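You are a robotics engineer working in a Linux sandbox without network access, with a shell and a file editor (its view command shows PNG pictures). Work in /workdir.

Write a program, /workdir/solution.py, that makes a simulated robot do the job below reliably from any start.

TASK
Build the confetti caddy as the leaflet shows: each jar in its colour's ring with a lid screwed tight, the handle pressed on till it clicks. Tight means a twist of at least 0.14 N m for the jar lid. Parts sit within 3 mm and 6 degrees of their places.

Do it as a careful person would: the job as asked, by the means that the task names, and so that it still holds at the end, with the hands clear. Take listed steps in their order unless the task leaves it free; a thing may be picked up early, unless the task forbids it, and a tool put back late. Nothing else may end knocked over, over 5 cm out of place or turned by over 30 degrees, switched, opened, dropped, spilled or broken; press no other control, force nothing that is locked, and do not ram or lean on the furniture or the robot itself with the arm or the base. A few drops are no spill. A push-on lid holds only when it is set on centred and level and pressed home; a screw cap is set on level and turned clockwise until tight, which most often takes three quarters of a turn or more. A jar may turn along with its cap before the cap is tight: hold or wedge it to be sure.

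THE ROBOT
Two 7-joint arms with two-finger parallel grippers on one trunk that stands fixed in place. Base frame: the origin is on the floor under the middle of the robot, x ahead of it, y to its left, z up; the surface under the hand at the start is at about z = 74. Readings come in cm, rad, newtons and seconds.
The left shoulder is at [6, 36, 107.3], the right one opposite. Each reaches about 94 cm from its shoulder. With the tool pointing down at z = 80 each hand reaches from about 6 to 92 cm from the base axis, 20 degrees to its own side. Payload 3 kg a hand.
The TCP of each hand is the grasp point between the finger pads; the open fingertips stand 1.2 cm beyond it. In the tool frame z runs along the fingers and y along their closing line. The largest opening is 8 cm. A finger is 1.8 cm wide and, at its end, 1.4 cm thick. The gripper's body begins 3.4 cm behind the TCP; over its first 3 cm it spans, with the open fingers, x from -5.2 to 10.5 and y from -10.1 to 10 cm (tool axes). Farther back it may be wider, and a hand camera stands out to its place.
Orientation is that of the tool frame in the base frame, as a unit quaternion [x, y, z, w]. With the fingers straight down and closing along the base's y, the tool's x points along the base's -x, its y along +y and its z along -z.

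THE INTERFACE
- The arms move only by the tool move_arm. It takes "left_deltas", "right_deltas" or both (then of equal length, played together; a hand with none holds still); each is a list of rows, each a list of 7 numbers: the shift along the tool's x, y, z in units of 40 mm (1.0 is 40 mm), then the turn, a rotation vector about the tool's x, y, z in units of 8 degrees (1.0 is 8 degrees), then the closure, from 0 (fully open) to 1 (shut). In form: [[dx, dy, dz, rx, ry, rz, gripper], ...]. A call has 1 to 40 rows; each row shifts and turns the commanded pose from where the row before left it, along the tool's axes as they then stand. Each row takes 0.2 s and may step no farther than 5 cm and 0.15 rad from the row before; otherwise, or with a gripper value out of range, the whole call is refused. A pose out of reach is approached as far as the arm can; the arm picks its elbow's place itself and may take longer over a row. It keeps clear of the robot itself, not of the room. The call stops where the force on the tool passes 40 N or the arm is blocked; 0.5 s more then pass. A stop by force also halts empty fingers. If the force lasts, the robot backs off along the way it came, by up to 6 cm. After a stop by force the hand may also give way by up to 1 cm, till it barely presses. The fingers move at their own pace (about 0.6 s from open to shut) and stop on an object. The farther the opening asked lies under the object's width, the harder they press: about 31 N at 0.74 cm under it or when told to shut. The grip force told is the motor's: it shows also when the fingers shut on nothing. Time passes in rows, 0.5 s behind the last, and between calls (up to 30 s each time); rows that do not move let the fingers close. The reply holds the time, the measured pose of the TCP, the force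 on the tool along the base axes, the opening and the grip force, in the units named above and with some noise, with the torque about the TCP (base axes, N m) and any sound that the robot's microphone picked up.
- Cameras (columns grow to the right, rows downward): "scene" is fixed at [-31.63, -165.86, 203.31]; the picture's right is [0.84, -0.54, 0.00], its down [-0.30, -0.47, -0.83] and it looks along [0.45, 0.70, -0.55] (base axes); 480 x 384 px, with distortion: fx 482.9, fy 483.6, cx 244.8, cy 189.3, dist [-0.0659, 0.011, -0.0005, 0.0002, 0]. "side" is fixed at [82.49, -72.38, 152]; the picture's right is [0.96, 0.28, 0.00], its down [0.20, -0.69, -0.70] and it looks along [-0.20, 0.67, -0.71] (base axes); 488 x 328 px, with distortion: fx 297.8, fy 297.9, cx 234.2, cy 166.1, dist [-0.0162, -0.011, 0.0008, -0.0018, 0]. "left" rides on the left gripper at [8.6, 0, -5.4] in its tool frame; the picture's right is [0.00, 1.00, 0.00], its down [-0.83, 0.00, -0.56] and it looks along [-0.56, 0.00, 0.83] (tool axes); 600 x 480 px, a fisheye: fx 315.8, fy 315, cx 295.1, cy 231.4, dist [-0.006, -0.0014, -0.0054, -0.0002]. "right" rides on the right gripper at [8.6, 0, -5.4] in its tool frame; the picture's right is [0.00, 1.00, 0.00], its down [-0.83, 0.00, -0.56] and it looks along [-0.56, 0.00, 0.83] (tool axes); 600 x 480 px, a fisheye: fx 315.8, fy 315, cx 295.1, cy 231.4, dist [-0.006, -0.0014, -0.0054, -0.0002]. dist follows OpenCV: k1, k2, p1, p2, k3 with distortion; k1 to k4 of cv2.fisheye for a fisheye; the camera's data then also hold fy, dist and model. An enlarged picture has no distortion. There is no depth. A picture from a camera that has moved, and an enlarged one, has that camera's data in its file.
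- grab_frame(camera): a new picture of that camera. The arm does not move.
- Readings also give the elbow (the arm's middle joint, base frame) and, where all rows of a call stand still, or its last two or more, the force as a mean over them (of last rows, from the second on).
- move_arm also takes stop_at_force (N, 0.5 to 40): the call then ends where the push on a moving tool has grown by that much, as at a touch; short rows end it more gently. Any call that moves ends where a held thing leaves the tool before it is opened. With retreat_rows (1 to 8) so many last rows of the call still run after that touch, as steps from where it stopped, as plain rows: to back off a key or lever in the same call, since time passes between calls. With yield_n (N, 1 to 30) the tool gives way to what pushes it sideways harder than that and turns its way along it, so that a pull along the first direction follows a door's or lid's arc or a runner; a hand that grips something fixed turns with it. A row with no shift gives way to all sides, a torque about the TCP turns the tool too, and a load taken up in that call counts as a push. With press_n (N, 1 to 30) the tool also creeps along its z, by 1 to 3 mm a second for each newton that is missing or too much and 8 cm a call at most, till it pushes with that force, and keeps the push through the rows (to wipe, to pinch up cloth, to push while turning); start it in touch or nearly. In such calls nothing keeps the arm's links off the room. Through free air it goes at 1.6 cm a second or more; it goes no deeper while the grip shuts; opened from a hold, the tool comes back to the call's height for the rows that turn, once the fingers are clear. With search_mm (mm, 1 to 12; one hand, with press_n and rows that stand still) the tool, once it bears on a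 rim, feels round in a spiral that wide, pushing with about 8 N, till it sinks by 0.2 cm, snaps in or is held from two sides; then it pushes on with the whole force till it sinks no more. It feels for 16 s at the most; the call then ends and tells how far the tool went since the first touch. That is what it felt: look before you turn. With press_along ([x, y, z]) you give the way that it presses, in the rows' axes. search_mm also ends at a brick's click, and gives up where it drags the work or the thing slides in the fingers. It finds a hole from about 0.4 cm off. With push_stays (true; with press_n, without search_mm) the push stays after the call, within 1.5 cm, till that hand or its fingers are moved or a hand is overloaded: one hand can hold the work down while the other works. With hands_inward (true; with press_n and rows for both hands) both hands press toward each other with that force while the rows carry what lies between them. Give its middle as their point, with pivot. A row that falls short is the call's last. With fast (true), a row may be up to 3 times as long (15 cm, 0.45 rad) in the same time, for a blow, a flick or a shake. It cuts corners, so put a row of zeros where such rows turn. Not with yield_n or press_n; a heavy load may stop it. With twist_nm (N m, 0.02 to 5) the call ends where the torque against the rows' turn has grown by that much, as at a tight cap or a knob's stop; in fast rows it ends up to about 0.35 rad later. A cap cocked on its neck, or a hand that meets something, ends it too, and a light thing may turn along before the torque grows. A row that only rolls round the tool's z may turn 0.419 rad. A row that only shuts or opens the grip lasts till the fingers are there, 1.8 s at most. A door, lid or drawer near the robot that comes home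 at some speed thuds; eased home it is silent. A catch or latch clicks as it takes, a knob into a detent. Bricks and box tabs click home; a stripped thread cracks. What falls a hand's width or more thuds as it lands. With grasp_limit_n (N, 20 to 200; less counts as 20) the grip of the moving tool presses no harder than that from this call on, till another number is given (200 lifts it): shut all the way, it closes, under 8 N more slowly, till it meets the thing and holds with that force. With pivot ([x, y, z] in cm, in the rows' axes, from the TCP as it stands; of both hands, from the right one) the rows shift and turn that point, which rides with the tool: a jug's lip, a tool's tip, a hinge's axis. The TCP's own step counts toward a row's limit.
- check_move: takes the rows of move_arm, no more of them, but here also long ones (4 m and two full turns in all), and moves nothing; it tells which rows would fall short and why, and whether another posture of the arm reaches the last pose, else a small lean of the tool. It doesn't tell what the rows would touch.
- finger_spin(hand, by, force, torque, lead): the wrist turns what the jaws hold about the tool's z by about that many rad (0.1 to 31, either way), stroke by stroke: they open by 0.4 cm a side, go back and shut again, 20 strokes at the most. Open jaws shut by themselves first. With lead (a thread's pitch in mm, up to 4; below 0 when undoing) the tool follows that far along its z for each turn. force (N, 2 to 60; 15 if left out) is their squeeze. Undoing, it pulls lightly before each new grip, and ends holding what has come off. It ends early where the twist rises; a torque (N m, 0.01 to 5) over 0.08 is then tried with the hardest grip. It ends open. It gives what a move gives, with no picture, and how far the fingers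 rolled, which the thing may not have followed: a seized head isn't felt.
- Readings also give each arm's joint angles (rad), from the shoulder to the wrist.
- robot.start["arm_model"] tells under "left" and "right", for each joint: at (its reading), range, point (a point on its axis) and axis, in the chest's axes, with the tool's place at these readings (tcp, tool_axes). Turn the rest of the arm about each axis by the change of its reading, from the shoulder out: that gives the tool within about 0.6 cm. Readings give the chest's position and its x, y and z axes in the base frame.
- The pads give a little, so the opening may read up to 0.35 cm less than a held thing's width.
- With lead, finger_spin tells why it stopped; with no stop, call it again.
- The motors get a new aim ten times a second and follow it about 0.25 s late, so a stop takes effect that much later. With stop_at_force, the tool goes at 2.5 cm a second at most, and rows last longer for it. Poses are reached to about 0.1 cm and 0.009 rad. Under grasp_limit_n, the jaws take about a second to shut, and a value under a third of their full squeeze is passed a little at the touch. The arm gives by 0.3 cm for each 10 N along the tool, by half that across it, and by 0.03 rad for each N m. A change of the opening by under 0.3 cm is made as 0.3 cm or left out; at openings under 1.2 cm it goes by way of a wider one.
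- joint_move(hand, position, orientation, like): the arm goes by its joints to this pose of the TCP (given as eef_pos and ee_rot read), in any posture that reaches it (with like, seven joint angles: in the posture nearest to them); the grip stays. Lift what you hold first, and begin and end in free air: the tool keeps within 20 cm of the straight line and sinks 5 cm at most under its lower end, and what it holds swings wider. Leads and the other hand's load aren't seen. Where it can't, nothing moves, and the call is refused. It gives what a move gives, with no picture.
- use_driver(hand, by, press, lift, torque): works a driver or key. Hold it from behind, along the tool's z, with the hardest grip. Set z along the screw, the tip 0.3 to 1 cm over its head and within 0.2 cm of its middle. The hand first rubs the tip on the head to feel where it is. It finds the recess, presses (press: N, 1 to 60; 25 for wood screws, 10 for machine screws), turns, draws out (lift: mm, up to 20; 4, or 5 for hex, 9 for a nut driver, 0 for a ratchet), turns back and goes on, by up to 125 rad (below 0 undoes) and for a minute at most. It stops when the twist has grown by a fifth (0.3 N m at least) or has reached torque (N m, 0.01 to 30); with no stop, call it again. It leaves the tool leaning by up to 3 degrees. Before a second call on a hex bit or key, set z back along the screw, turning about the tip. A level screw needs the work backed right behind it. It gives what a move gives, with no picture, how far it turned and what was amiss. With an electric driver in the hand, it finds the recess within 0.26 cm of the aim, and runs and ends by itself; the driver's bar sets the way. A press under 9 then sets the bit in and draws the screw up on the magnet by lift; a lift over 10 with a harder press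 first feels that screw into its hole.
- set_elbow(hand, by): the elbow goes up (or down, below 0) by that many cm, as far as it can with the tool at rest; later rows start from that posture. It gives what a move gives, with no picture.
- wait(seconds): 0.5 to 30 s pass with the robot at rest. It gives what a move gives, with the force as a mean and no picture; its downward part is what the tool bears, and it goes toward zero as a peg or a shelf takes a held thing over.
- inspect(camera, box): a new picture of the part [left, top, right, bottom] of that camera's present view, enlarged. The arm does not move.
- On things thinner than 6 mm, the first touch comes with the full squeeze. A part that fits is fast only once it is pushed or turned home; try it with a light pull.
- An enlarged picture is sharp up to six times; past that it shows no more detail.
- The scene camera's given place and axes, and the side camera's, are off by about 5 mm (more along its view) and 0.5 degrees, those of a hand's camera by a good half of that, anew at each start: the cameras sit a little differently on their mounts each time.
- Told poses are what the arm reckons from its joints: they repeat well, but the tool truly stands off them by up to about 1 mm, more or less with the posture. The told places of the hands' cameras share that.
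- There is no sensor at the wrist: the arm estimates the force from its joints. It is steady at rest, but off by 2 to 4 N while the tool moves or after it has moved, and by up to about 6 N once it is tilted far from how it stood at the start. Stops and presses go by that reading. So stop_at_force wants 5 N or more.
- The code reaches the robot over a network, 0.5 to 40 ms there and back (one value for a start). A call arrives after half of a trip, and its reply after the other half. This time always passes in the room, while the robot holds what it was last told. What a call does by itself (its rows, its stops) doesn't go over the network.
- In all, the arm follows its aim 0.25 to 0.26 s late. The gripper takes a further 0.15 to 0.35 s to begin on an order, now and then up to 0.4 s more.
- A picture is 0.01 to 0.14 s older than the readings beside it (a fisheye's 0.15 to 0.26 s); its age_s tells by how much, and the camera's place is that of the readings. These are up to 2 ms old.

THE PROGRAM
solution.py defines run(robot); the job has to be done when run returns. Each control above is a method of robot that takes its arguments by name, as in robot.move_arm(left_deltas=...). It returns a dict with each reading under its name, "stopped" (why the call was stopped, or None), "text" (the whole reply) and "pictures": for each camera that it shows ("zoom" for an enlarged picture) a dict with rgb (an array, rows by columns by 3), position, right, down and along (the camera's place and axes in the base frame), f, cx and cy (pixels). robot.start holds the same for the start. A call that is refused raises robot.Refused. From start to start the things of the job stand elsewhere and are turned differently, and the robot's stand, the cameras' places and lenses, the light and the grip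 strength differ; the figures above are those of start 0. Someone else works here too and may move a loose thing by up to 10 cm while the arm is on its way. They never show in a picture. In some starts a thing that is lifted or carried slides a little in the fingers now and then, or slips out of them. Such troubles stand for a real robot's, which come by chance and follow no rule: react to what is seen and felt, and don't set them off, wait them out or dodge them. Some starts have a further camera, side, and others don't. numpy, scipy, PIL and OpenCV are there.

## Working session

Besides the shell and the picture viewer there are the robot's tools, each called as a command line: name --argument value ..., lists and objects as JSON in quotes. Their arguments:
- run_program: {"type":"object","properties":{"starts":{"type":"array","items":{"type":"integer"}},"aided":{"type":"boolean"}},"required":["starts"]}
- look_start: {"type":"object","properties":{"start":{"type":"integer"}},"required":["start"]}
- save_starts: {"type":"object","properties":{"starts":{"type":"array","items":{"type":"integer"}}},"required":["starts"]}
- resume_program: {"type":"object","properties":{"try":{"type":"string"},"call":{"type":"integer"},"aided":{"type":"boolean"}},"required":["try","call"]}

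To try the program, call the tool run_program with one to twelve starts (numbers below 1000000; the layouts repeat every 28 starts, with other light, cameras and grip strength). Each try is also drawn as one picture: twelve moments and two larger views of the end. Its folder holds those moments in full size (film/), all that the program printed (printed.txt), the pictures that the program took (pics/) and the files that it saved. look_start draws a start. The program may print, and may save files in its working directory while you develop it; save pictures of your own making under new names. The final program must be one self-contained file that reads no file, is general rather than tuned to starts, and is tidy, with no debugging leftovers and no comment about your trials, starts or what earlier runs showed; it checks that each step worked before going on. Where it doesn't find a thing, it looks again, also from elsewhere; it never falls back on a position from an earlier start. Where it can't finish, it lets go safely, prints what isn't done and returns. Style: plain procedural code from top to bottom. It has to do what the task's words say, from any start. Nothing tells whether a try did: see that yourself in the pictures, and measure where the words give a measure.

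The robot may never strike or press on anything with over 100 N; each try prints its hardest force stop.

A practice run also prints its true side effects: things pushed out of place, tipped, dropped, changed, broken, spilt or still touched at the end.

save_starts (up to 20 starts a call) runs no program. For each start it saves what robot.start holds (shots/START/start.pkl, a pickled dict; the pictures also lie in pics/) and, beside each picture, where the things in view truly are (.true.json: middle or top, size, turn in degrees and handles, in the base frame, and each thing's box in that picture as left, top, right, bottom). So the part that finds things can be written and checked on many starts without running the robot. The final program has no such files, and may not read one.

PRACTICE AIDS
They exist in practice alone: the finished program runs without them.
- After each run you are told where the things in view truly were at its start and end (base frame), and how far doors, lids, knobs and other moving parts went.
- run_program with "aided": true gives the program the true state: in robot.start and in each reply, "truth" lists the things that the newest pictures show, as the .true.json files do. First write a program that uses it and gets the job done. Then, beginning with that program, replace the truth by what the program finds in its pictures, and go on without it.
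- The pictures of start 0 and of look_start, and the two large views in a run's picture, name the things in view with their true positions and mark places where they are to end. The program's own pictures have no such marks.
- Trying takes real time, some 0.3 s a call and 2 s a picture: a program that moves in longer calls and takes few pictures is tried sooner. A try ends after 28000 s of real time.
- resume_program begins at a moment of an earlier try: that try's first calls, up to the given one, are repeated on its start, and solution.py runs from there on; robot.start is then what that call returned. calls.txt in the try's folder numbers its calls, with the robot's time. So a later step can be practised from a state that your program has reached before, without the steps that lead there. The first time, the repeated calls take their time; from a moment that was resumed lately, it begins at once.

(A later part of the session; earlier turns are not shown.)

```bash
cd /workdir && cat src/60_handle.py
```

```text
# ---------------------------------------------------------------- picking and placing

def aim(part, pose, near):
    """The tool pose, in an orientation near the given one, at which a gripped part has a given pose."""
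    p, R = part['grasp']
    tool = pose[1] @ R.T if part['kind'] == 'plate' else turn(swing(near @ R[:, 2], pose[1][:, 2])) @ near
    return pose[0] - tool @ p, tool


def drawn_back(tool, distance):
    """A tool pose moved away from what lies between the fingers, as nearly upward as these allow."""
    p, R = tool
    return p + distance * unit(UP - R[2, 1] * R[:, 1]), R


def check_neighbours(part, view):
    """Makes sure that the loose parts round a part, as far as they show, still are where they were."""
    for other in others(part):
        kind, pose = other['kind'], other['pose']
        if not other['seat'] and np.linalg.norm(pose[0] - part['pose'][0]) < 16:
            clear = unobstructed(view, kind, pose[0], other)
            if share_seen(kind, pose, clear) > .6:
                quality = match(kind, lock_on(kind, pose, [clear], .4, .1), [clear])
                note('neighbour', kind=kind, pose=pose, quality=quality)  #dbg
                if quality < .12:
                    raise Trouble(f'a {kind} beside the {part["name"]} has moved')


def look_at(robot, hand, part, earlier=None):
    """Measures a resting part from close by, together with an earlier picture or with a wide one that shows its neighbours."""
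    if earlier is None:
        earlier = wide_view(robot, hand)
        check_neighbours(part, earlier)
    place = part['pose'][0]
    view = close_view(robot, hand, place, 14 if part['kind'] == 'plate' else 6)
    if refit(part, [earlier, view]) < .25 or match(part['kind'], part['pose'], [view]) < .15:
        misses.append(place)
        raise Trouble(f'the {part["name"]} is not where it was')
    return view


def slipped_poses(part, pose, tool, views):
    """Fits of a gripped part to the pictures, starting from where it may have slid, leant or swung to between the pads."""
    kind, across, pads = part['kind'], tool[1][:, 1], tool[0] + np.outer([.25, -.4, .9], tool[1][:, 2])
    if kind == 'plate':
        return [fit(kind, pose, views, size * np.array([.1, .1, .15, .03, .03, .05]), size * .3, pose[1]) for size in (1, 2, 4)]
    sight = unit(pose[0] - tool[0] - tool[1] @ CAMERA_PLACE)
    if kind != 'lid' and abs(sight @ pose[1][:, 2]) > .93:
        # Seen end-on, a swivel cannot be told from a shift, so only small shifts across the line of sight are measured.
        start = lock_on(kind, pose, views, .25, .05, frame=np.column_stack([np.cross(across, sight), across, sight]))
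        return [fit(kind, start, views, [.03, .03, .03, .01, .01, .01], .1)]
    down, reach = unit(across[2] * across - UP), .4 if kind == 'lid' else 1.4
    frame, starts = np.column_stack([down, np.cross(across, down) * .5, across]), []
    for swivel in 0, *np.outer([.03, .06, .11, .18, .26, .35, .45], [-1, 1]).ravel():
        leans = [turned(pose, swivel * across + a * np.cross(across, pose[1][:, 2]), pads[0]) for a in np.linspace(-.06, .06, 7)]
        slides = [lock_on(kind, (p + .3 * reach * down, R), views, reach, .07, frame=frame) for p, R in leans]
        starts.append(max(slides, key=lambda start: match(kind, start, views)))
    starts = pose, starts[0], *sorted(starts[1:], key=lambda start: -match(kind, start, views))[:3]
    fits = [fit(kind, start, views, [.08, .05, .08, .015, .025, .015], .2, tool[1], pads[0]) for start in starts]
    return [found for found in fits if within(dict(part, pose=found), pads, .2).any()]


def locate_held(part, tool, views, doubt):
    """Measures where a part that may have slid in the fingers is; a new pose must match better by doubt, a far one by more."""
    kind, pose = part['kind'], compose(tool, part['grasp'])
    choices = pose, *slipped_poses(part, pose, tool, views)
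    qualities = [match(kind, choice, views) for choice in choices]
    changes = np.array([np.linalg.norm(surface(kind) @ (R - pose[1]).T + p - pose[0], axis=1).max() for p, R in choices])
    best = np.argmax(qualities - doubt * (changes > 0) - .4 * np.minimum(changes, .6))
    part['pose'] = choices[best]
    note('hold', kind=kind, before=pose, pose=part['pose'], quality=qualities[best], seen=share_seen(kind, pose, views[0]), tool=tool, all=qualities, choices=choices, changes=changes)  #dbg
    if qualities[best] < .2:
        raise Trouble(f'the {part["name"]} does not sit in the fingers as it should')
    part['grasp'] = compose(invert(tool), part['pose'])


def holds(hand, part):
    return abs(readings[hand + '_gripper_width'] - part['width'] + .1) < .45


def check_hold(robot, hand, doubt=.06):
    """Makes sure that the hand still carries its part and measures how that sits; gives the picture taken."""
    part, tool = loads[hand], tool_pose(hand)
    if not holds(hand, part):
        raise Trouble(f'the {part["name"]} has slipped in the fingers')
    view = close_view(robot, hand, compose(tool, part['grasp'])[0] - UP * 2, 14 if part['kind'] == 'plate' else 7)
    locate_held(part, tool, [view], doubt)
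    return view


def grip(robot, hand, part):
    """Shuts the fingers on a part, which centres it between them."""
    set_grip(robot, hand, 0)
    if not holds(hand, part):
        set_grip(robot, hand, part['width'] + PLAY)
        raise Trouble(f'the fingers missed the {part["name"]}')
    part['grasp'] = centred(compose(invert(tool_pose(hand)), part['pose']))
    loads[hand] = part


def reach_for(robot, part, way):
    """Brings the open fingers round a part, looking at it on the way down, and shuts them."""
    hand = way['hand']
    part.update(pose=way['start'], grasp=way['grasp'], width=way['width'])
    goal = lambda: aim(part, part['pose'], way['take'])
    park(robot, OTHER[hand])
    set_grip(robot, hand, opening(part['kind'], part['pose'], way))
    top = (part['pose'][0] + surface(part['kind']) @ part['pose'][1].T)[:, 2].max()
    gap = max(top - goal()[0][2], 0) + 1.8
    travel(robot, hand, drawn_back(goal(), gap + 4))
    view = look_at(robot, hand, part)
    move(robot, **{hand: [drawn_back(goal(), gap)]})
    look_at(robot, hand, part, view)
    move(robot, **{hand: [drawn_back(goal(), gap)]})
    if feel(robot, hand, goal(), 7) and np.linalg.norm(tool_pose(hand)[0] - goal()[0]) > .25:
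        raise Trouble(f'the fingers met something beside the {part["name"]}')
    grip(robot, hand, part)
    part['origin'] = seat_for(part['seat']) if part['seat'] else dict(pose=part['pose'], depth=2.2, mark=None)


def lift(robot, hand):
    """Draws the gripped part straight up out of its place; a jar that leans in a ring is set upright first."""
    part = loads[hand]
    part['seat'] = None
    for ring in [seat_for(f'{colour} jar') for colour in RINGS if 'jar' in part['kind'] and tilt_of(part['pose']) > .1]:
        if np.linalg.norm(part['pose'][0] - ring['pose'][0]) < 1.2:
            move(robot, **{hand: [aim(part, raised(ring['pose'], .4), tool_pose(hand)[1])]})
            part['origin'] = ring
    end = raised(tool_pose(hand), 6)
    if feel(robot, hand, end, 20, .5):
        raise Trouble(f'the {part["name"]} did not come along')
    check_hold(robot, hand, -.03)


def find_seat(robot, hand, name, view):
    """The pose of a seat as seen from where the hand is: by the whole caddy first, then by its hole, ring or jar."""
    shows = name == 'well plate' or track_caddy([wide_view(robot, hand)], .8) > .3
    seat = seat_for(name)
    (p, R), mark = seat['pose'], seat['mark']
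    if mark in MARK_HEIGHTS:
        pose = np.append(p[:2], scene['base'][0][2] + MARK_HEIGHTS[mark]), R
        view = unobstructed(view, mark, pose[0], part_in(name.replace('lid', 'jar')))
        found = fit(mark, lock_on(mark, pose, [view], .25, .06), [view], [.1, .1, .02, 0, 0, 0], .15)
        note('mark', kind=mark, before=pose, pose=found, quality=match(mark, found, [view]), seen=share_seen(mark, found, view))  #dbg
        if match(mark, found, [view]) > .3:
            p, shows = np.append(found[0][:2], p[2]), True
    if not shows:
        raise Trouble('the caddy is not where it was')
    return p, R


def sink(robot, hand, height, stop):
    """Lowers the tool until what it holds bears; where that is above the given height, feels for the way in."""
    left = lambda: tool_pose(hand)[0][2] - height
    push = lambda force: feel(robot, hand, raised(tool_pose(hand), -left() - .6), force, .2)

    def hop(blocked, count, shifted):
        # A long part would swivel in the fingers if it were dragged, so it hops outward from the first touch.
        first = tool_pose(hand)
        for k in range(1, count + 1):
            if left() > blocked:
                move(robot, **{hand: [raised(tool_pose(hand), .5), raised(shifted(first, np.sqrt(k) * heading(2.4 * k)), .5)]})
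                push(6)
                note('search', name=stop.get('name'), left=left())  #dbg

    push(7)
    note('touch', name=stop.get('name'), left=left())  #dbg
    if stop['mark'] == 'ring':
        hop(stop['depth'] - .8, 12, lambda pose, way: (pose[0] + .15 * way, pose[1]))
    for twist in (.01, -.02, .03, -.04) * (stop['depth'] > 0):
        if left() < .35 or stop['mark'] == 'ring' and left() > stop['depth'] - .8:
            break
        press(robot, hand, 10)
        p, R = tool_pose(hand)
        if left() > max(stop['depth'] - .45, .35):
            press(robot, hand, 12, search_mm=3)
        elif left() > .35 and stop['mark'] == 'tool hole':
            mouth = np.append(loads[hand]['pose'][0][:2], scene['base'][0][2] + MARK_HEIGHTS['tool hole'])
            hop(.35, 18, lambda pose, way: turned(pose, .022 * way, mouth))
            break
        elif left() > .35:
            play(robot, {hand: [(p + .3 * UP, R), (p + .3 * UP, turn(UP * twist) @ R)]})
        push(7)
        note('search', name=stop.get('name'), left=left())  #dbg
    return left()


def set_down(robot, hand, stop, near):
    """Brings the carried part to a seat or a rest and lowers it until it bears there."""
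    part, pose = loads[hand], stop['pose']
    travel(robot, hand, raised(aim(part, pose, near), stop['depth'] + 2.5))
    view = check_hold(robot, hand)
    if stop['mark']:
        pose = find_seat(robot, hand, stop['name'], view)
    goal = aim(part, pose, near)
    move(robot, **{hand: [raised(goal, stop['depth'] + 2), raised(goal, stop['depth'] + .6)]})
    part['pose'] = pose
    left = sink(robot, hand, goal[0][2], stop)
    part['pose'] = compose(tool_pose(hand), part['grasp'])
    if left > .5 or stop['mark'] and left < -.5:
        raise Trouble(f'the {part["name"]} did not go home')


def let_go(robot, hand, seat):
    """Opens the fingers, draws them off and checks that the part has stayed."""
    part = loads.pop(hand)
    set_grip(robot, hand, opening(part['kind'], part['pose'], dict(part, play=PLAY)))
    part['seat'] = seat
    move(robot, **{hand: [drawn_back(tool_pose(hand), 6)]})
    quality = refit(part, [close_view(robot, hand, part['pose'][0], 14 if part['kind'] == 'plate' else 6)])
    if quality < .2 or seat and not sits_in(part, seat):
        part['seat'] = None
        raise Trouble(f'the {part["name"]} did not stay where it was put')
    if seat:
        note('seated', name=seat, pose=part['pose'], seat=seat_for(seat)['pose'])  #dbg
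        part['pose'] = seat_for(seat)['pose']


def bring(robot, part, goals, way):
    """Brings a part to one of its goals, by way of rests where that needs another grip. The hand still holds it there."""
    for _ in range(5):
        if way is None:
            break
        note('way', name=part['name'], way=way)  #dbg
        if way['stop'].get('name') == 'well plate':
            # The plate will hide the base, so the base is measured beforehand from the same posture.
            park(robot, OTHER[way['hand']])
            travel(robot, way['hand'], (way['stop']['pose'][0] + UP * (way['stop']['depth'] + 4.3), way['give']))
            if track_caddy([wide_view(robot, way['hand'])], .8) < .3:
                raise Trouble('the base is not where it was')
        reach_for(robot, part, way)
        lift(robot, way['hand'])
        set_down(robot, way['hand'], way['stop'], way['arc'][0] if way['stop']['mark'] == 'jar' else way['give'])
        if any(way['stop'] is goal for goal in goals):
            return way
        let_go(robot, way['hand'], None)
        way = plan(part, goals)
    raise Trouble(f'no way to bring the {part["name"]} to its place')


def put_away(robot, hand):
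    """Puts a carried part back where it came from, or else on a free place that suits the grip."""
    part, tries = loads[hand], 0
    with contextlib.suppress(Trouble):
        check_hold(robot, hand, -.03)
    for stop in part['origin'], *rests_for(part, False), *rests_for(part, True):
        costs = grasp_costs(part, stop['pose'], [dict(part, play=PLAY, penalty=0)], obstacles(part))[HANDS.index(hand), 0]
        if hand in loads and tries < 2 and np.isfinite(costs.min()):
            tries += 1
            with contextlib.suppress(Trouble):
                park(robot, OTHER[hand])
                set_down(robot, hand, stop, tool_choices(stop['pose'], part['grasp'])[1][costs.argmin()])
                let_go(robot, hand, stop.get('name'))


def rise(robot, hand):
    """Takes a hand up and away; an arm whose shoulder or wrist has flipped goes back into its usual posture."""
    p, R = tool = tool_pose(hand)
    clear = (p - 8 * R[:, 2], R) if R[2, 2] > -.3 else drawn_back(tool, 5)
    angles = readings[hand + '_joint angles']
    flipped = abs(angles[0]) > 1.8 or abs(angles[2]) > 1.8 or angles[5] < 0
    height = 106 if flipped else 0 if hand in loads else 100
    play(robot, {hand: line(hand, tool, clear) + line(hand, clear, raised(clear, max(height - clear[0][2], 0)))})
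    if flipped:
        place, usual = PARKED[hand][0] + 8 * UP, [.3 * SIDE[hand], .1, 0, 2, 0, 1, .3 * SIDE[hand]]
        readings.update(robot.joint_move(hand=hand, position=place.tolist(), orientation=[0, 1, 0, 0], like=usual))


def free_hands(robot):
    """Leaves both hands empty and clear of the work, whatever they were doing."""
    for hand in sorted(HANDS, key=lambda hand: hand in loads):
        if hand in loads and readings[hand + '_gripper_width'] > .5:
            rise(robot, hand)
            put_away(robot, hand)
        if loads.pop(hand, None) and readings[hand + '_gripper_width'] > .5:
            feel(robot, hand, raised(tool_pose(hand), TABLE + 1 - tool_pose(hand)[0][2]), 7)
        set_grip(robot, hand, min(readings[hand + '_gripper_width'] + PLAY, 8))
        rise(robot, hand)
```

```bash
cd /workdir && cat src/70_job.py src/90_debug.py exp/drop.py; cat tmp/dev.py tmp/ed.py tmp/rs.py tmp/rs2.py
```

```text
# ---------------------------------------------------------------- lids

def screw_in_place(robot, hand, jar, arc, angle):
    """Turns a lid clockwise on its jar, stroke by stroke, under a light push."""
    while angle > 0:
        start, stroke = tool_pose(hand), min(angle, max(len(arc) - 1, 1) * AROUND[1])
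        axis = compose(start, jar['grasp'])[0]
        turning = lambda pose, by: [(axis + turn(UP * a) @ (pose[0] - axis), turn(UP * a) @ pose[1])
                                    for a in np.linspace(0, by, int(abs(by) / .14) + 2)]
        if press(robot, hand, 6, turning(start, -stroke)) or not holds(hand, jar):
            raise Trouble(f'the lid of the {jar["name"]} does not turn')
        angle -= stroke
        note('stroke', stroke=stroke, drop=start[0][2] - tool_pose(hand)[0][2])  #dbg
        if angle > 0:
            back = turning(raised(turning(start, -stroke)[-1], tool_pose(hand)[0][2] - start[0][2]), min(stroke, angle))
            set_grip(robot, hand, jar['width'] + PLAY)
            play(robot, {hand: [raised(pose, .3) for pose in back]})
            move(robot, **{hand: back[-1:]})
            set_grip(robot, hand, 0)


def hand_over(robot, jar, giver, taker, width):
    """Shuts one hand on a jar that the other holds, and opens the other."""
    held = dict(jar)
    jar['width'] = width
    try:
        grip(robot, taker, jar)
    except Trouble:
        jar.update(held)
        raise
    del loads[giver]
    set_grip(robot, giver, held['width'] + 2.2)
    if not holds(taker, jar):
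        raise Trouble(f'the {jar["name"]} has slipped out of the {taker} hand')


def tighten(robot, hand, jar):
    """Holds a lifted jar by its body with the other hand and turns its lid until the twist is high enough."""
    helper, (x, y, _) = OTHER[hand], scene['base'][0]
    travel(robot, hand, aim(jar, (np.array([max(x - 14, 52), y / 2 + 4 * SIDE[hand], 97]), LEVEL), DOWN))
    check_hold(robot, hand)
    R = pointing(-1.35 * SIDE[helper], 1.62, -1.35 * SIDE[helper])
    beside = lambda gap: (jar['pose'][0] - 2.2 * jar['pose'][1][:, 2] - (gap + .25) * R[:, 2], R)
    set_grip(robot, helper, 6)
    travel(robot, helper, beside(8))
    carry = dict(jar), tool_pose(hand)[1]
    jar['pose'] = fit(jar['kind'], jar['pose'], [close_view(robot, helper, jar['pose'][0], 7)], [.1, .1, 0, 0, 0, 0], .3, R)
    move(robot, **{helper: [beside(3)]})
    if feel(robot, helper, beside(0), 8):
        raise Trouble(f'the {helper} hand met the {jar["name"]} too early')
    hand_over(robot, jar, hand, helper, 3.8)
    p, axes = jar['pose']
    over = p + 4.95 * axes[:, 2], turn(swing(UP, axes[:, 2])) @ DOWN
    move(robot, **{hand: [over]})
    readings.update(robot.finger_spin(hand=hand, by=9, force=20, torque=.22, lead=3.5))
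    note('spin', text=readings['text'][-130:], stopped=readings['stopped'])  #dbg
    jar['fast'] = 'rose to the torque' in str(readings['stopped'])
    move(robot, **{hand: [over]})
    close_view(robot, helper, jar['pose'][0], 7); note('spun', name=jar['name'])  #dbg
    # The felt twist is noisy, so a last stroke goes on until the lightly shut fingers slide on the lid.
    set_grip(robot, hand, 0, grasp_limit_n=24)
    play(robot, {hand: [(over[0], over[1] @ turn(UP * angle)) for angle in np.linspace(.1, .8, 8)]})
    set_grip(robot, hand, 5.6, grasp_limit_n=200)
    close_view(robot, helper, jar['pose'][0], 7); note('spun', name=jar['name'])  #dbg
    move(robot, **{hand: [aim(carry[0], jar['pose'], carry[1])]})
    hand_over(robot, jar, helper, hand, 3.4)
    move(robot, **{helper: [beside(8)]})
    park(robot, helper)
    check_hold(robot, hand, -.03)


def close_jar(robot, name, part, way):
    """Starts a lid on a seated jar, takes the jar out to tighten the lid, and puts it back into its ring."""
    jar, ring = part_in(name.replace('lid', 'jar')), seat_for(name.replace('lid', 'jar'))
    if part is jar:
        reach_for(robot, jar, dict(way, take=way['arc'][0]))
    else:
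        lidded.add(jar['colours'])
        way = bring(robot, part, [way['goal']], way)
        parts[:] = others(part)
        jar.update(kind='closed jar', width=part['width'], grasp=compose(part['grasp'], (-UP * LID_ON_JAR, LEVEL)), origin=ring)
        loads[way['hand']] = jar
    hand = way['hand']
    screw_in_place(robot, hand, jar, way['arc'], 4.4)
    lift(robot, hand)
    tighten(robot, hand, jar)
    set_down(robot, hand, ring, way['give'])
    let_go(robot, hand, ring['name'])
    if not jar['fast']:
        raise Trouble(f'the {name} did not get tight')


# ---------------------------------------------------------------- the job

def move_aside(robot, part, suits):
    """Brings a part to a rest that suits, if there is a way."""
    rests = [rest for lying in (False, True) for rest in rests_for(part, lying) if suits(rest)]
    way = plan(part, rests)
    if way:
        let_go(robot, bring(robot, part, rests, way)['hand'], None)


def clear_round_base(robot):
    """Moves aside the lids and the handle where the built caddy would keep the hands from them."""
    caddy = [block(scene['base'], 6.25, 12.5, .2, 80.2), block(scene['base'], 3.4, 6.2, 2.2, 86), block(scene['base'], 0, 10.6, 1, 87)]
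    for part in parts:
        if part['kind'] in ('lid', 'handle') and not part['seat'] and distances(part['pose'][0], caddy) < 12:
            ways = grasps(part['kind'])
            cost = lambda pose: grasp_costs(part, pose, ways, np.vstack([obstacles(part), caddy])).min()
            if cost(part['pose']) > 8:
                move_aside(robot, part, lambda rest: cost(rest['pose']) < 3)


def make_room(robot, part):
    """Takes a loose neighbour away from a part that cannot be gripped."""
    apart = lambda thing: np.linalg.norm((thing['pose'][0] - part['pose'][0])[:2])
    for other in sorted(others(part), key=apart):
        if not other['seat'] and apart(other) < 12:
            move_aside(robot, other, lambda rest: apart(rest) > 16)
            if apart(other) > 12:
                return


def press_handle(robot, handle, way):
    """Pushes the handle down on its post with the shut fingertips, harder and harder until it clicks."""
    hand, R = way['hand'], way['give']
    clicked = lambda: any('snap' in sound for sound in sounds)
    if not clicked():
        park(robot, OTHER[hand])
        touching = handle['pose'][0] + 4.2 * UP - 1.15 * R[:, 2], R
        travel(robot, hand, raised(touching, 3))
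        set_grip(robot, hand, 0)
        feel(robot, hand, raised(touching, -1), 6, .2)
        for force in 12, 18, 24, 30:
            if not clicked():
                press(robot, hand, force)
                note('press', force=force, z=tool_pose(hand)[0] - touching[0], clicked=clicked())  #dbg
        if not clicked():
            feel(robot, hand, raised(tool_pose(hand), -.4), 8, .05)
        move(robot, **{hand: [raised(touching, 5)]})
    handle['fast'] = clicked()
    if not handle['fast']:
        raise Trouble('the handle did not click')


def steps_left():
    """The steps that are not done; a lid has to be tight on a seated jar, and the handle has to have clicked."""
    done = [part['seat'] for part in parts if part['kind'] != 'handle']
    done += [part['seat'].replace('jar', 'lid') for part in parts if part['seat'] and part.get('fast')]
    return [name for name in SEATS if name not in done]


def parts_for(name):
    """The parts that could go to a seat: upright ones before others, near ones before far ones."""
    kind, begun = SEATS[name][0], part_in(name.replace('lid', 'jar'))
    if begun and begun['kind'] != 'jar':
        return [begun]
    loose = [part for part in parts if part['name'] in (name, kind) and part['name'] != 'jar' and not part['seat']]
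    return sorted(loose, key=lambda part: (tilt_of(part['pose']) > .1, np.linalg.norm(part['pose'][0] - seat_for(name)['pose'][0])))


def next_step(robot):
    """The next step of the leaflet; among steps of one kind, an easy one goes before an awkward one."""
    left, options = steps_left(), []
    for name in [name for name in left if SEATS[name][0] == SEATS[left[0]][0]]:
        for part in parts_for(name)[:3]:
            seat = seat_for(part['seat'] or name)
            way = plan(part, [seat])
            if way:
                options.append((name, part, dict(way, goal=seat)))
                if way['cost'] < 2 * REGRASP:
                    return options[-1]
    if not options:
        for part in parts_for(left[0])[:1]:
            make_room(robot, part)
        raise Trouble(f'no part for the {left[0]} is in sight and in reach')
    return min(options, key=lambda option: option[2]['cost'])


def build(robot):
    while steps_left():
        name, part, way = next_step(robot)
        if SEATS[name][0] == 'lid':
            close_jar(robot, name, part, way)
        elif part['seat']:
            press_handle(robot, part, way)
        else:
            sounds.clear()
            let_go(robot, bring(robot, part, [way['goal']], way)['hand'], name)
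        note('done', name=name)  #dbg


def run(robot):
    readings.update(robot.start)
    fewest, idle = len(SEATS), 0
    while idle < 5:
        try:
            if 'wood' not in scene:
                find_work(robot, (0, 6, -6, 3, -3)[idle])
            survey(robot)
            if not steps_left():
                break
            clear_round_base(robot)
            build(robot)
        except (Trouble, robot.Refused) as trouble:
            print('Looking again:', trouble)
            note('trouble', text=str(trouble))  #dbg
            with contextlib.suppress(robot.Refused):
                free_hands(robot)
        idle = 0 if len(steps_left()) < fewest else idle + 1
        fewest = min(fewest, len(steps_left()))
    for hand in HANDS:
        with contextlib.suppress(Trouble, robot.Refused, KeyError):
            park(robot, hand)
    print('Not done: ' + ', '.join(steps_left()) if steps_left() else 'The caddy is built.')


import pickle, time, traceback, copy
LOG, NOTES, COUNT = [], [], dict(calls=0, pictures=0)


def note(tag, **data):
    NOTES.append(copy.deepcopy(dict(data, tag=tag, time=readings.get('time'), call=COUNT['calls'], picture=COUNT['pictures'], truth=COUNT.get('truth'))))
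    if tag in ('done', 'trouble', 'survey'):
        pickle.dump(NOTES, open('notes.pkl', 'wb'))
    if tag in ('done', 'survey'):
        pickle.dump(dict(scene=scene, parts=parts, mounts=mounts, lidded=lidded, closures=closures), open('state%d.pkl' % COUNT['calls'], 'wb'))


def log_move(paths, options):
    NOTES.append(dict(tag='move', call=COUNT['calls'], time=readings['time'], options=options, stopped=readings['stopped'], text=readings['text'],
                      ends={h: p[-1] for h, p in paths.items()}, tools={h: tool_pose(h) for h in paths}))


class Watched:
    def __init__(self, robot):
        self.robot, self.start, self.Refused = robot, robot.start, robot.Refused

    def __getattr__(self, name):
        def call(**arguments):
            COUNT['calls'] += 1
            reply = getattr(self.robot, name)(**arguments)
            if reply.get('pictures'):
                COUNT['pictures'] += 1
                COUNT['truth'] = [(t['name'], t.get('centre'), t.get('yaw'), t.get('tilt')) for t in reply.get('truth', [])]
            return reply
        return call


plain_run = run


def run(robot):
    began = time.time()
    try:
        plain_run(Watched(robot))
    except Exception:
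        print(*[l for l in traceback.format_exc().splitlines() if "File" in l][-3:], traceback.format_exc().splitlines()[-1])
    pickle.dump(NOTES, open('notes.pkl', 'wb'))
    print('sim %.0f real %.0f calls %d' % (readings['time'], time.time() - began, COUNT['calls']))


# ---- practice only: parts are let fall on their way, to try the recovery
RATES = {'pillar': .1, 'plate': 0, 'jar': .25, 'closed jar': .3, 'lid': .3, 'scoop': .8, 'pen': .8, 'handle': .35}
DROP = dict(left=None, rng=None, done=[], given_up=set(), misses={})
plain_lift, plain_play, plain_sink, plain_hand_over, plain_left, plain_next = lift, play, sink, hand_over, steps_left, next_step


def lift(robot, hand):
    DROP['rng'] = rng = DROP['rng'] or np.random.default_rng(int(abs(scene['base'][0]).sum() * 1e4))
    part = loads[hand]
    again = part['kind'] in ('scoop', 'pen', 'handle', 'plate') and part['kind'] in DROP['done'] or DROP['done'][-1:] == [part['kind']] and rng.random() < .6
    DROP['left'] = rng.uniform(2, 35) if rng.random() < RATES[part['kind']] and not again else None
    plain_lift(robot, hand)


def sink(*arguments):
    DROP['left'] = None
    return plain_sink(*arguments)


def hand_over(*arguments):
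    DROP['left'] = None
    return plain_hand_over(*arguments)


def play(robot, paths, **options):
    for hand, path in paths.items():
        if hand in loads and DROP['left'] is not None:
            far = np.cumsum(np.linalg.norm(np.diff([tool_pose(hand)[0]] + [p for p, _ in path], axis=0), axis=1))
            if far[-1] > DROP['left']:
                k = min(int(np.argmax(far > DROP['left'])), 36)
                rows = rows_for(hand, path[:k + 3])
                for row in rows[max(k - 1, 0):]:
                    row[6] = 1 - (loads[hand]['width'] + .8) / 8
                readings.update(robot.move_arm(**{hand + '_deltas': rows}))
                DROP['left'] = None
                DROP['done'].append(loads[hand]['kind'])
                note('drop', kind=loads[hand]['kind'], name=loads[hand]['name'], at=compose((path[k][0], path[k][1]), loads[hand]['grasp'])[0].round(1), base=scene['base'][0].round(1))
                set_grip(robot, hand, 0)
                return 'the held thing left the tool (test)'
            DROP['left'] -= far[-1]
    return plain_play(robot, paths, **options)


def steps_left():
    return [name for name in plain_left() if name not in DROP['given_up']]


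def next_step(robot):
    first = steps_left()[0]
    DROP['misses'][first] = DROP['misses'].get(first, 0) + 1
    stuck = [n['text'] for n in NOTES if n['tag'] in ('trouble', 'done') and n.setdefault('text', '') is not None][-3:]
    if len(stuck) == 3 and all(stuck) and DROP['misses'][first] > 3 and SEATS[first][0] not in ('pillar', 'plate'):
        DROP['given_up'] |= {first, first.replace('jar', 'lid')}
        note('gave up', name=first)
        print('gave up', first)
        note('done', name='-')
        if not steps_left():
            raise Trouble('end')
    return plain_next(robot)
import sys,glob,json,numpy as np,cv2,time
from scipy.spatial.transform import Rotation
np.set_printoptions(precision=3,suppress=True,linewidth=200)
def loadp(path):
    c=json.load(open(path[:-4]+'.json')); c['dist']=np.array(c.get('dist',[])); c['rgb']=cv2.imread(path)[:,:,::-1].copy(); return c
def save(p,rgb): cv2.imwrite(p,np.ascontiguousarray(np.clip(rgb,0,255).astype(np.uint8)[:,:,::-1]))
def grid(ims,cols,size=None):
    if size: ims=[cv2.resize(i,size,interpolation=cv2.INTER_CUBIC) for i in ims]
    ims=list(ims)
    while len(ims)%cols: ims.append(ims[0]*0)
    return np.vstack([np.hstack(ims[i:i+cols]) for i in range(0,len(ims),cols)])
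UP=np.array([0.,0,1]); HANDS=('left','right')
def turn(v): return Rotation.from_rotvec(v).as_matrix()
def unit(v): return v/(np.linalg.norm(v,axis=-1,keepdims=True)+1e-12)
def overlay(v,items,c=None,rad=None,size=500,flip=True):
    im=np.float32(v['rgb']); k=size/max(im.shape[:2]); o=np.zeros(2)
    if c is not None:
        u=project(v,np.array(c,float)); r=rad/np.linalg.norm(c-v['eye'])*v['f'][0]; k=size/2/r; o=u-r
    im=cv2.warpAffine(im,np.array([[k,0,-k*o[0]],[0,k,-k*o[1]]],float),(size,size),flags=cv2.INTER_CUBIC)
    for kind,ps in items:
        for u in (project(v,edges(kind,ps,v,.15)[0])-o)*k:
            if abs(u).max()<5000: cv2.circle(im,tuple(int(x*16) for x in u),13,(0,255,0) if kind!='jar' else (255,0,0),-1,cv2.LINE_AA,4)
    return im[::-1,::-1].copy() if flip else im
def load_src(*names):
    for f in sorted(glob.glob('src/*.py')):
        if not names or any(n in f for n in names): exec(compile(open(f).read(),f,'exec'),globals())
def survey017(d):
    L=json.load(open(d+'log.json')); scene.clear(); parts.clear(); mounts.update(left=np.zeros(6),right=np.zeros(6))
    W=[make_view(loadp(f),'left' if 'left' in f else 'right',8) for f in sorted(glob.glob(d+'pics/*_left.png')+glob.glob(d+'pics/*_right.png'))]
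    Z=[make_view(loadp(f),HANDS[i//3],8) for i,f in enumerate(sorted(glob.glob(d+'pics/*zoom.png')))]
    return L['truth'],W,Z
import pickle,os
def survey(d,cache=True):
    L=json.load(open(d+'log.json')); scene.clear(); parts.clear(); mounts.update(left=np.zeros(6),right=np.zeros(6))
    W=[make_view(loadp(f),'left' if 'left' in f else 'right',8) for f in sorted(glob.glob(d+'pics/*_left.png')+glob.glob(d+'pics/*_right.png'))]
    zs=sorted(glob.glob(d+'pics/*zoom.png'))
    Z=[make_view(loadp(f),HANDS[i//3],8) for i,f in enumerate(zs[-6:])]
    X=[make_view(loadp(f),'right',8) for f in zs[:-6]]
    if cache and os.path.exists(d+'cal.pkl'):
        m,base,mat=pickle.load(open(d+'cal.pkl','rb')); mounts.update(m)
    else:
        mat,s=find_slab('mat',W[4:6],np.array([65,0]),45,75,np.radians(np.arange(-12,13,2)))
        base,s2=find_slab('base',W[4:6],mat[0],17,44,np.radians(np.arange(-12,13,2)))
        base=lock_on('base',base,W[4:8],2,.25,turn(np.arange(-.3,.31,.02)[:,None]*UP))
        base,n=calibrate(W[2:]+Z,base); base,n=calibrate(W[2:]+Z,base)
        mat=lock_on('mat',(mat[0],base[1]),W[2:10],2,.25); mat=fit('mat',mat,W[2:10],[1,1,0,0,0,.01])
        pickle.dump((dict(mounts),base,mat),open(d+'cal.pkl','wb'))
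    for v in W+Z+X: apply_mount(v)
    scene.update(base=base,mat=mat); scene['first mat']=mat
    return L['truth'],W,Z,X
SURVEYS=sorted(glob.glob('runs/01[78]_start*/'),key=lambda d:int(d.split('start')[1][:-1]))
def why(part,pose,n=4,ways=None):
    blocks=obstacles(part); res=[]
    for way in ways or grasps(part['kind']):
        P,Rs=tool_choices(pose,way['grasp']); pts,needs=hand_points(opening(part['kind'],pose,way))
        for hand in HANDS:
            be,_=shortfalls(hand,P,Rs,blocks)
            for a in np.flatnonzero(be<3):
                pl=P[a]+pts@Rs[a].T; sp=distances(pl,blocks)-needs; i=sp.argmin()
                res.append((min(sp[i],-be[a]),hand,way,Rs[a],be[a],sp[i],pts[i],pl[i]))
    for m,hand,w,R,be,sp,pt,pl in sorted(res,key=lambda r:-r[0])[:n]:
        j=np.argmin([distances(pl,[b]) for b in blocks]); g=w['grasp']
        print('   %.2f %s h%.1f w%.1f+%.1f pen %.1f tilt %d yaw %d beyond %.1f spare %.2f pt %s'%(m,hand,-(g[0]-UP*.25)@g[1][:,2],w['width'],w['play'],w['penalty'],np.degrees(np.arccos(min(1,-R[2,2]))),np.degrees(np.arctan2(-R[1,0],-R[0,0])),be,sp,pt.round(1)),'obst',(blocks[j,:2]-scene['base'][0][:2]).round(1),blocks[j,6])
desc=lambda R:'%d/%d'%(np.degrees(np.arccos(min(1,-R[2,2]))),np.degrees(np.arctan2(-R[1,0],-R[0,0])))
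def way_text(w): return w and '%s %.1f %s>%s to %s h%.1f w%.1f+%.1f'%(w['hand'],w['cost'],desc(w['take']),desc(w['give']),w['stop'].get('name') or ('up' if w['stop']['pose'][1][2,2]>.9 else 'lie'),-(w['grasp'][0]-.25*UP)@w['grasp'][1][:,2],w['width'],w['play'])
def notes(d): return pickle.load(open('runs/%s/notes.pkl'%d,'rb'))
def pics(d): return [f for f in sorted(glob.glob('runs/%s/pics/*.png'%d),key=lambda f:(int(os.path.basename(f).split('_')[0]),f)) if not os.path.basename(f).startswith('000_')]
def picture(d,i,hand=None,width=8):
    f=pics(d)[i-1]; return make_view(loadp(f),hand or ('left' if 'left' in f else 'right'),width)
def replay_survey(d,k=0):
    n=[n for n in notes(d) if n['tag']=='survey'][k]; scene.clear(); scene.update(n['scene']); scene.setdefault('first mat',[m for m in notes(d) if m['tag']=='survey'][0]['scene']['mat']); mounts.update(n['mounts']); parts[:]=n['parts']
    return n,[picture(d,i) for i in range(n['picture']-n.get('views',12)+1,n['picture']+1)]
LOG=[]
def note(*a,**k): pass
def any_view(d,i,N,width=None):
    f=pics(d)[i-1]; pic=loadp(f); tools={}; widths=dict(left=8,right=8); import re
    c=min([m['call'] for m in N if m.get('picture',0)>=i] or [10**9])
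    for n in N:
        if n['tag']=='move' and n['call']<=c:
            tools.update(n['tools']); widths={h:float(re.search(h+'_gripper_width: (.*)',n['text'])[1]) for h in HANDS}
    hand='left' if 'left' in f else 'right' if 'right' in f else min(tools,key=lambda h:np.linalg.norm(tools[h][0]+tools[h][1]@CAMERA_PLACE-pic['position']))
    return make_view(pic,hand,width or widths[hand])
def ed(f,*pairs):
    f='/workdir/src/'+f if not f.startswith('/') else f; s=open(f).read()
    for a,b in zip(pairs[::2],pairs[1::2]):
        assert s.count(a)==1,(s.count(a),a)
        s=s.replace(a,b)
    open(f,'w').write(s)
# rs.py RUN call [v]: the survey that ended at or after this call, anew with the present code
exec(open('tmp/dev.py').read()); load_src('00','10','20','30','40','50','60','70')
def resurvey(d,call,verbose=False):
    S=[n for n in notes(d) if n['tag']=='survey']; k=next(i for i,n in enumerate(S) if n['call']>=call)
    n0,v0=replay_survey(d,0); first_look.update(views=v0,parts=list(n0['parts']))
    n,allviews=replay_survey(d,k); old=list(parts); b=scene['base'][0]*[1,1,0]
    if k==0: first_look.update(views=[],parts=[])
    lidded.clear(); lidded.update(p['colours'] for m in S[:k+2] for p in m['parts'] if p['kind']=='closed jar'); lidded.update((m['name'].split()[0].replace('silver','white'),)+(('wood',) if 'gold' in m['name'] else ()) for m in notes(d) if m['tag']=='way' and 0 and m['call']<call)
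    lidded.update((m['way']['stop']['name'].split()[0].replace('silver','white'),)+(('wood',) if 'gold' in m['way']['stop']['name'] else ()) for m in notes(d) if m['tag']=='way' and m['way']['stop']['mark']=='jar' and m['call']<n['call'])
    parts[:]=[p for p in old if p['seat']]; LOG.clear(); t=time.time()
    for m in range(12,len(allviews)+1,12):
        views=allviews[:m]
        if not count_of('plate',()): find_plate(views)
        for kind,colours,count in STOCK: find_parts(kind,colours,count,views,[.34,.29,.23][m//12-1])
        if all(count_of(kind, colours) >= count for kind, colours, count in STOCK): break
    name_jars(views)
    txt=lambda p:'%s %s %d'%(p['kind'] if 'jar' not in p['kind'] else p['name']+'*'*('closed' in p['kind']),(p['pose'][0]-b).round(1).tolist(),np.degrees(tilt_of(p['pose'])))
    differs=lambda A,B:[txt(p) for p in A if not any(p['kind']==q['kind'] and np.linalg.norm(p['pose'][0]-q['pose'][0])<.5 for q in B)]
    print(d,n['call'],'views',m,'%.0fs'%(time.time()-t),'gone',differs(old,parts),'new',differs(parts,old),'missing',[kind for kind,c,m in STOCK if count_of(kind,c)<m],flush=True)
    if verbose:
        for l in LOG:
            if l[0]==verbose or verbose=='all' and l[0]!='plate': print('   ',l[0],(l[3][0]-b).round(1),l[3][1][:,2].round(2),'%.2f %.2f'%l[1:3])
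    return n,views
if __name__=='__main__' and len(sys.argv)>2: resurvey(sys.argv[1],int(sys.argv[2]),sys.argv[3] if len(sys.argv)>3 else False)
import sys; argv=sys.argv[1:]; sys.argv=sys.argv[:1]
exec(open('tmp/rs.py').read())
import multiprocessing as mp
cv2.setNumThreads(1)
def job(a):
    d,c=a.split(':'); resurvey(d.replace('_','_start'),int(c))
with mp.Pool(2,maxtasksperchild=1) as p: p.map(job,argv,1)
```

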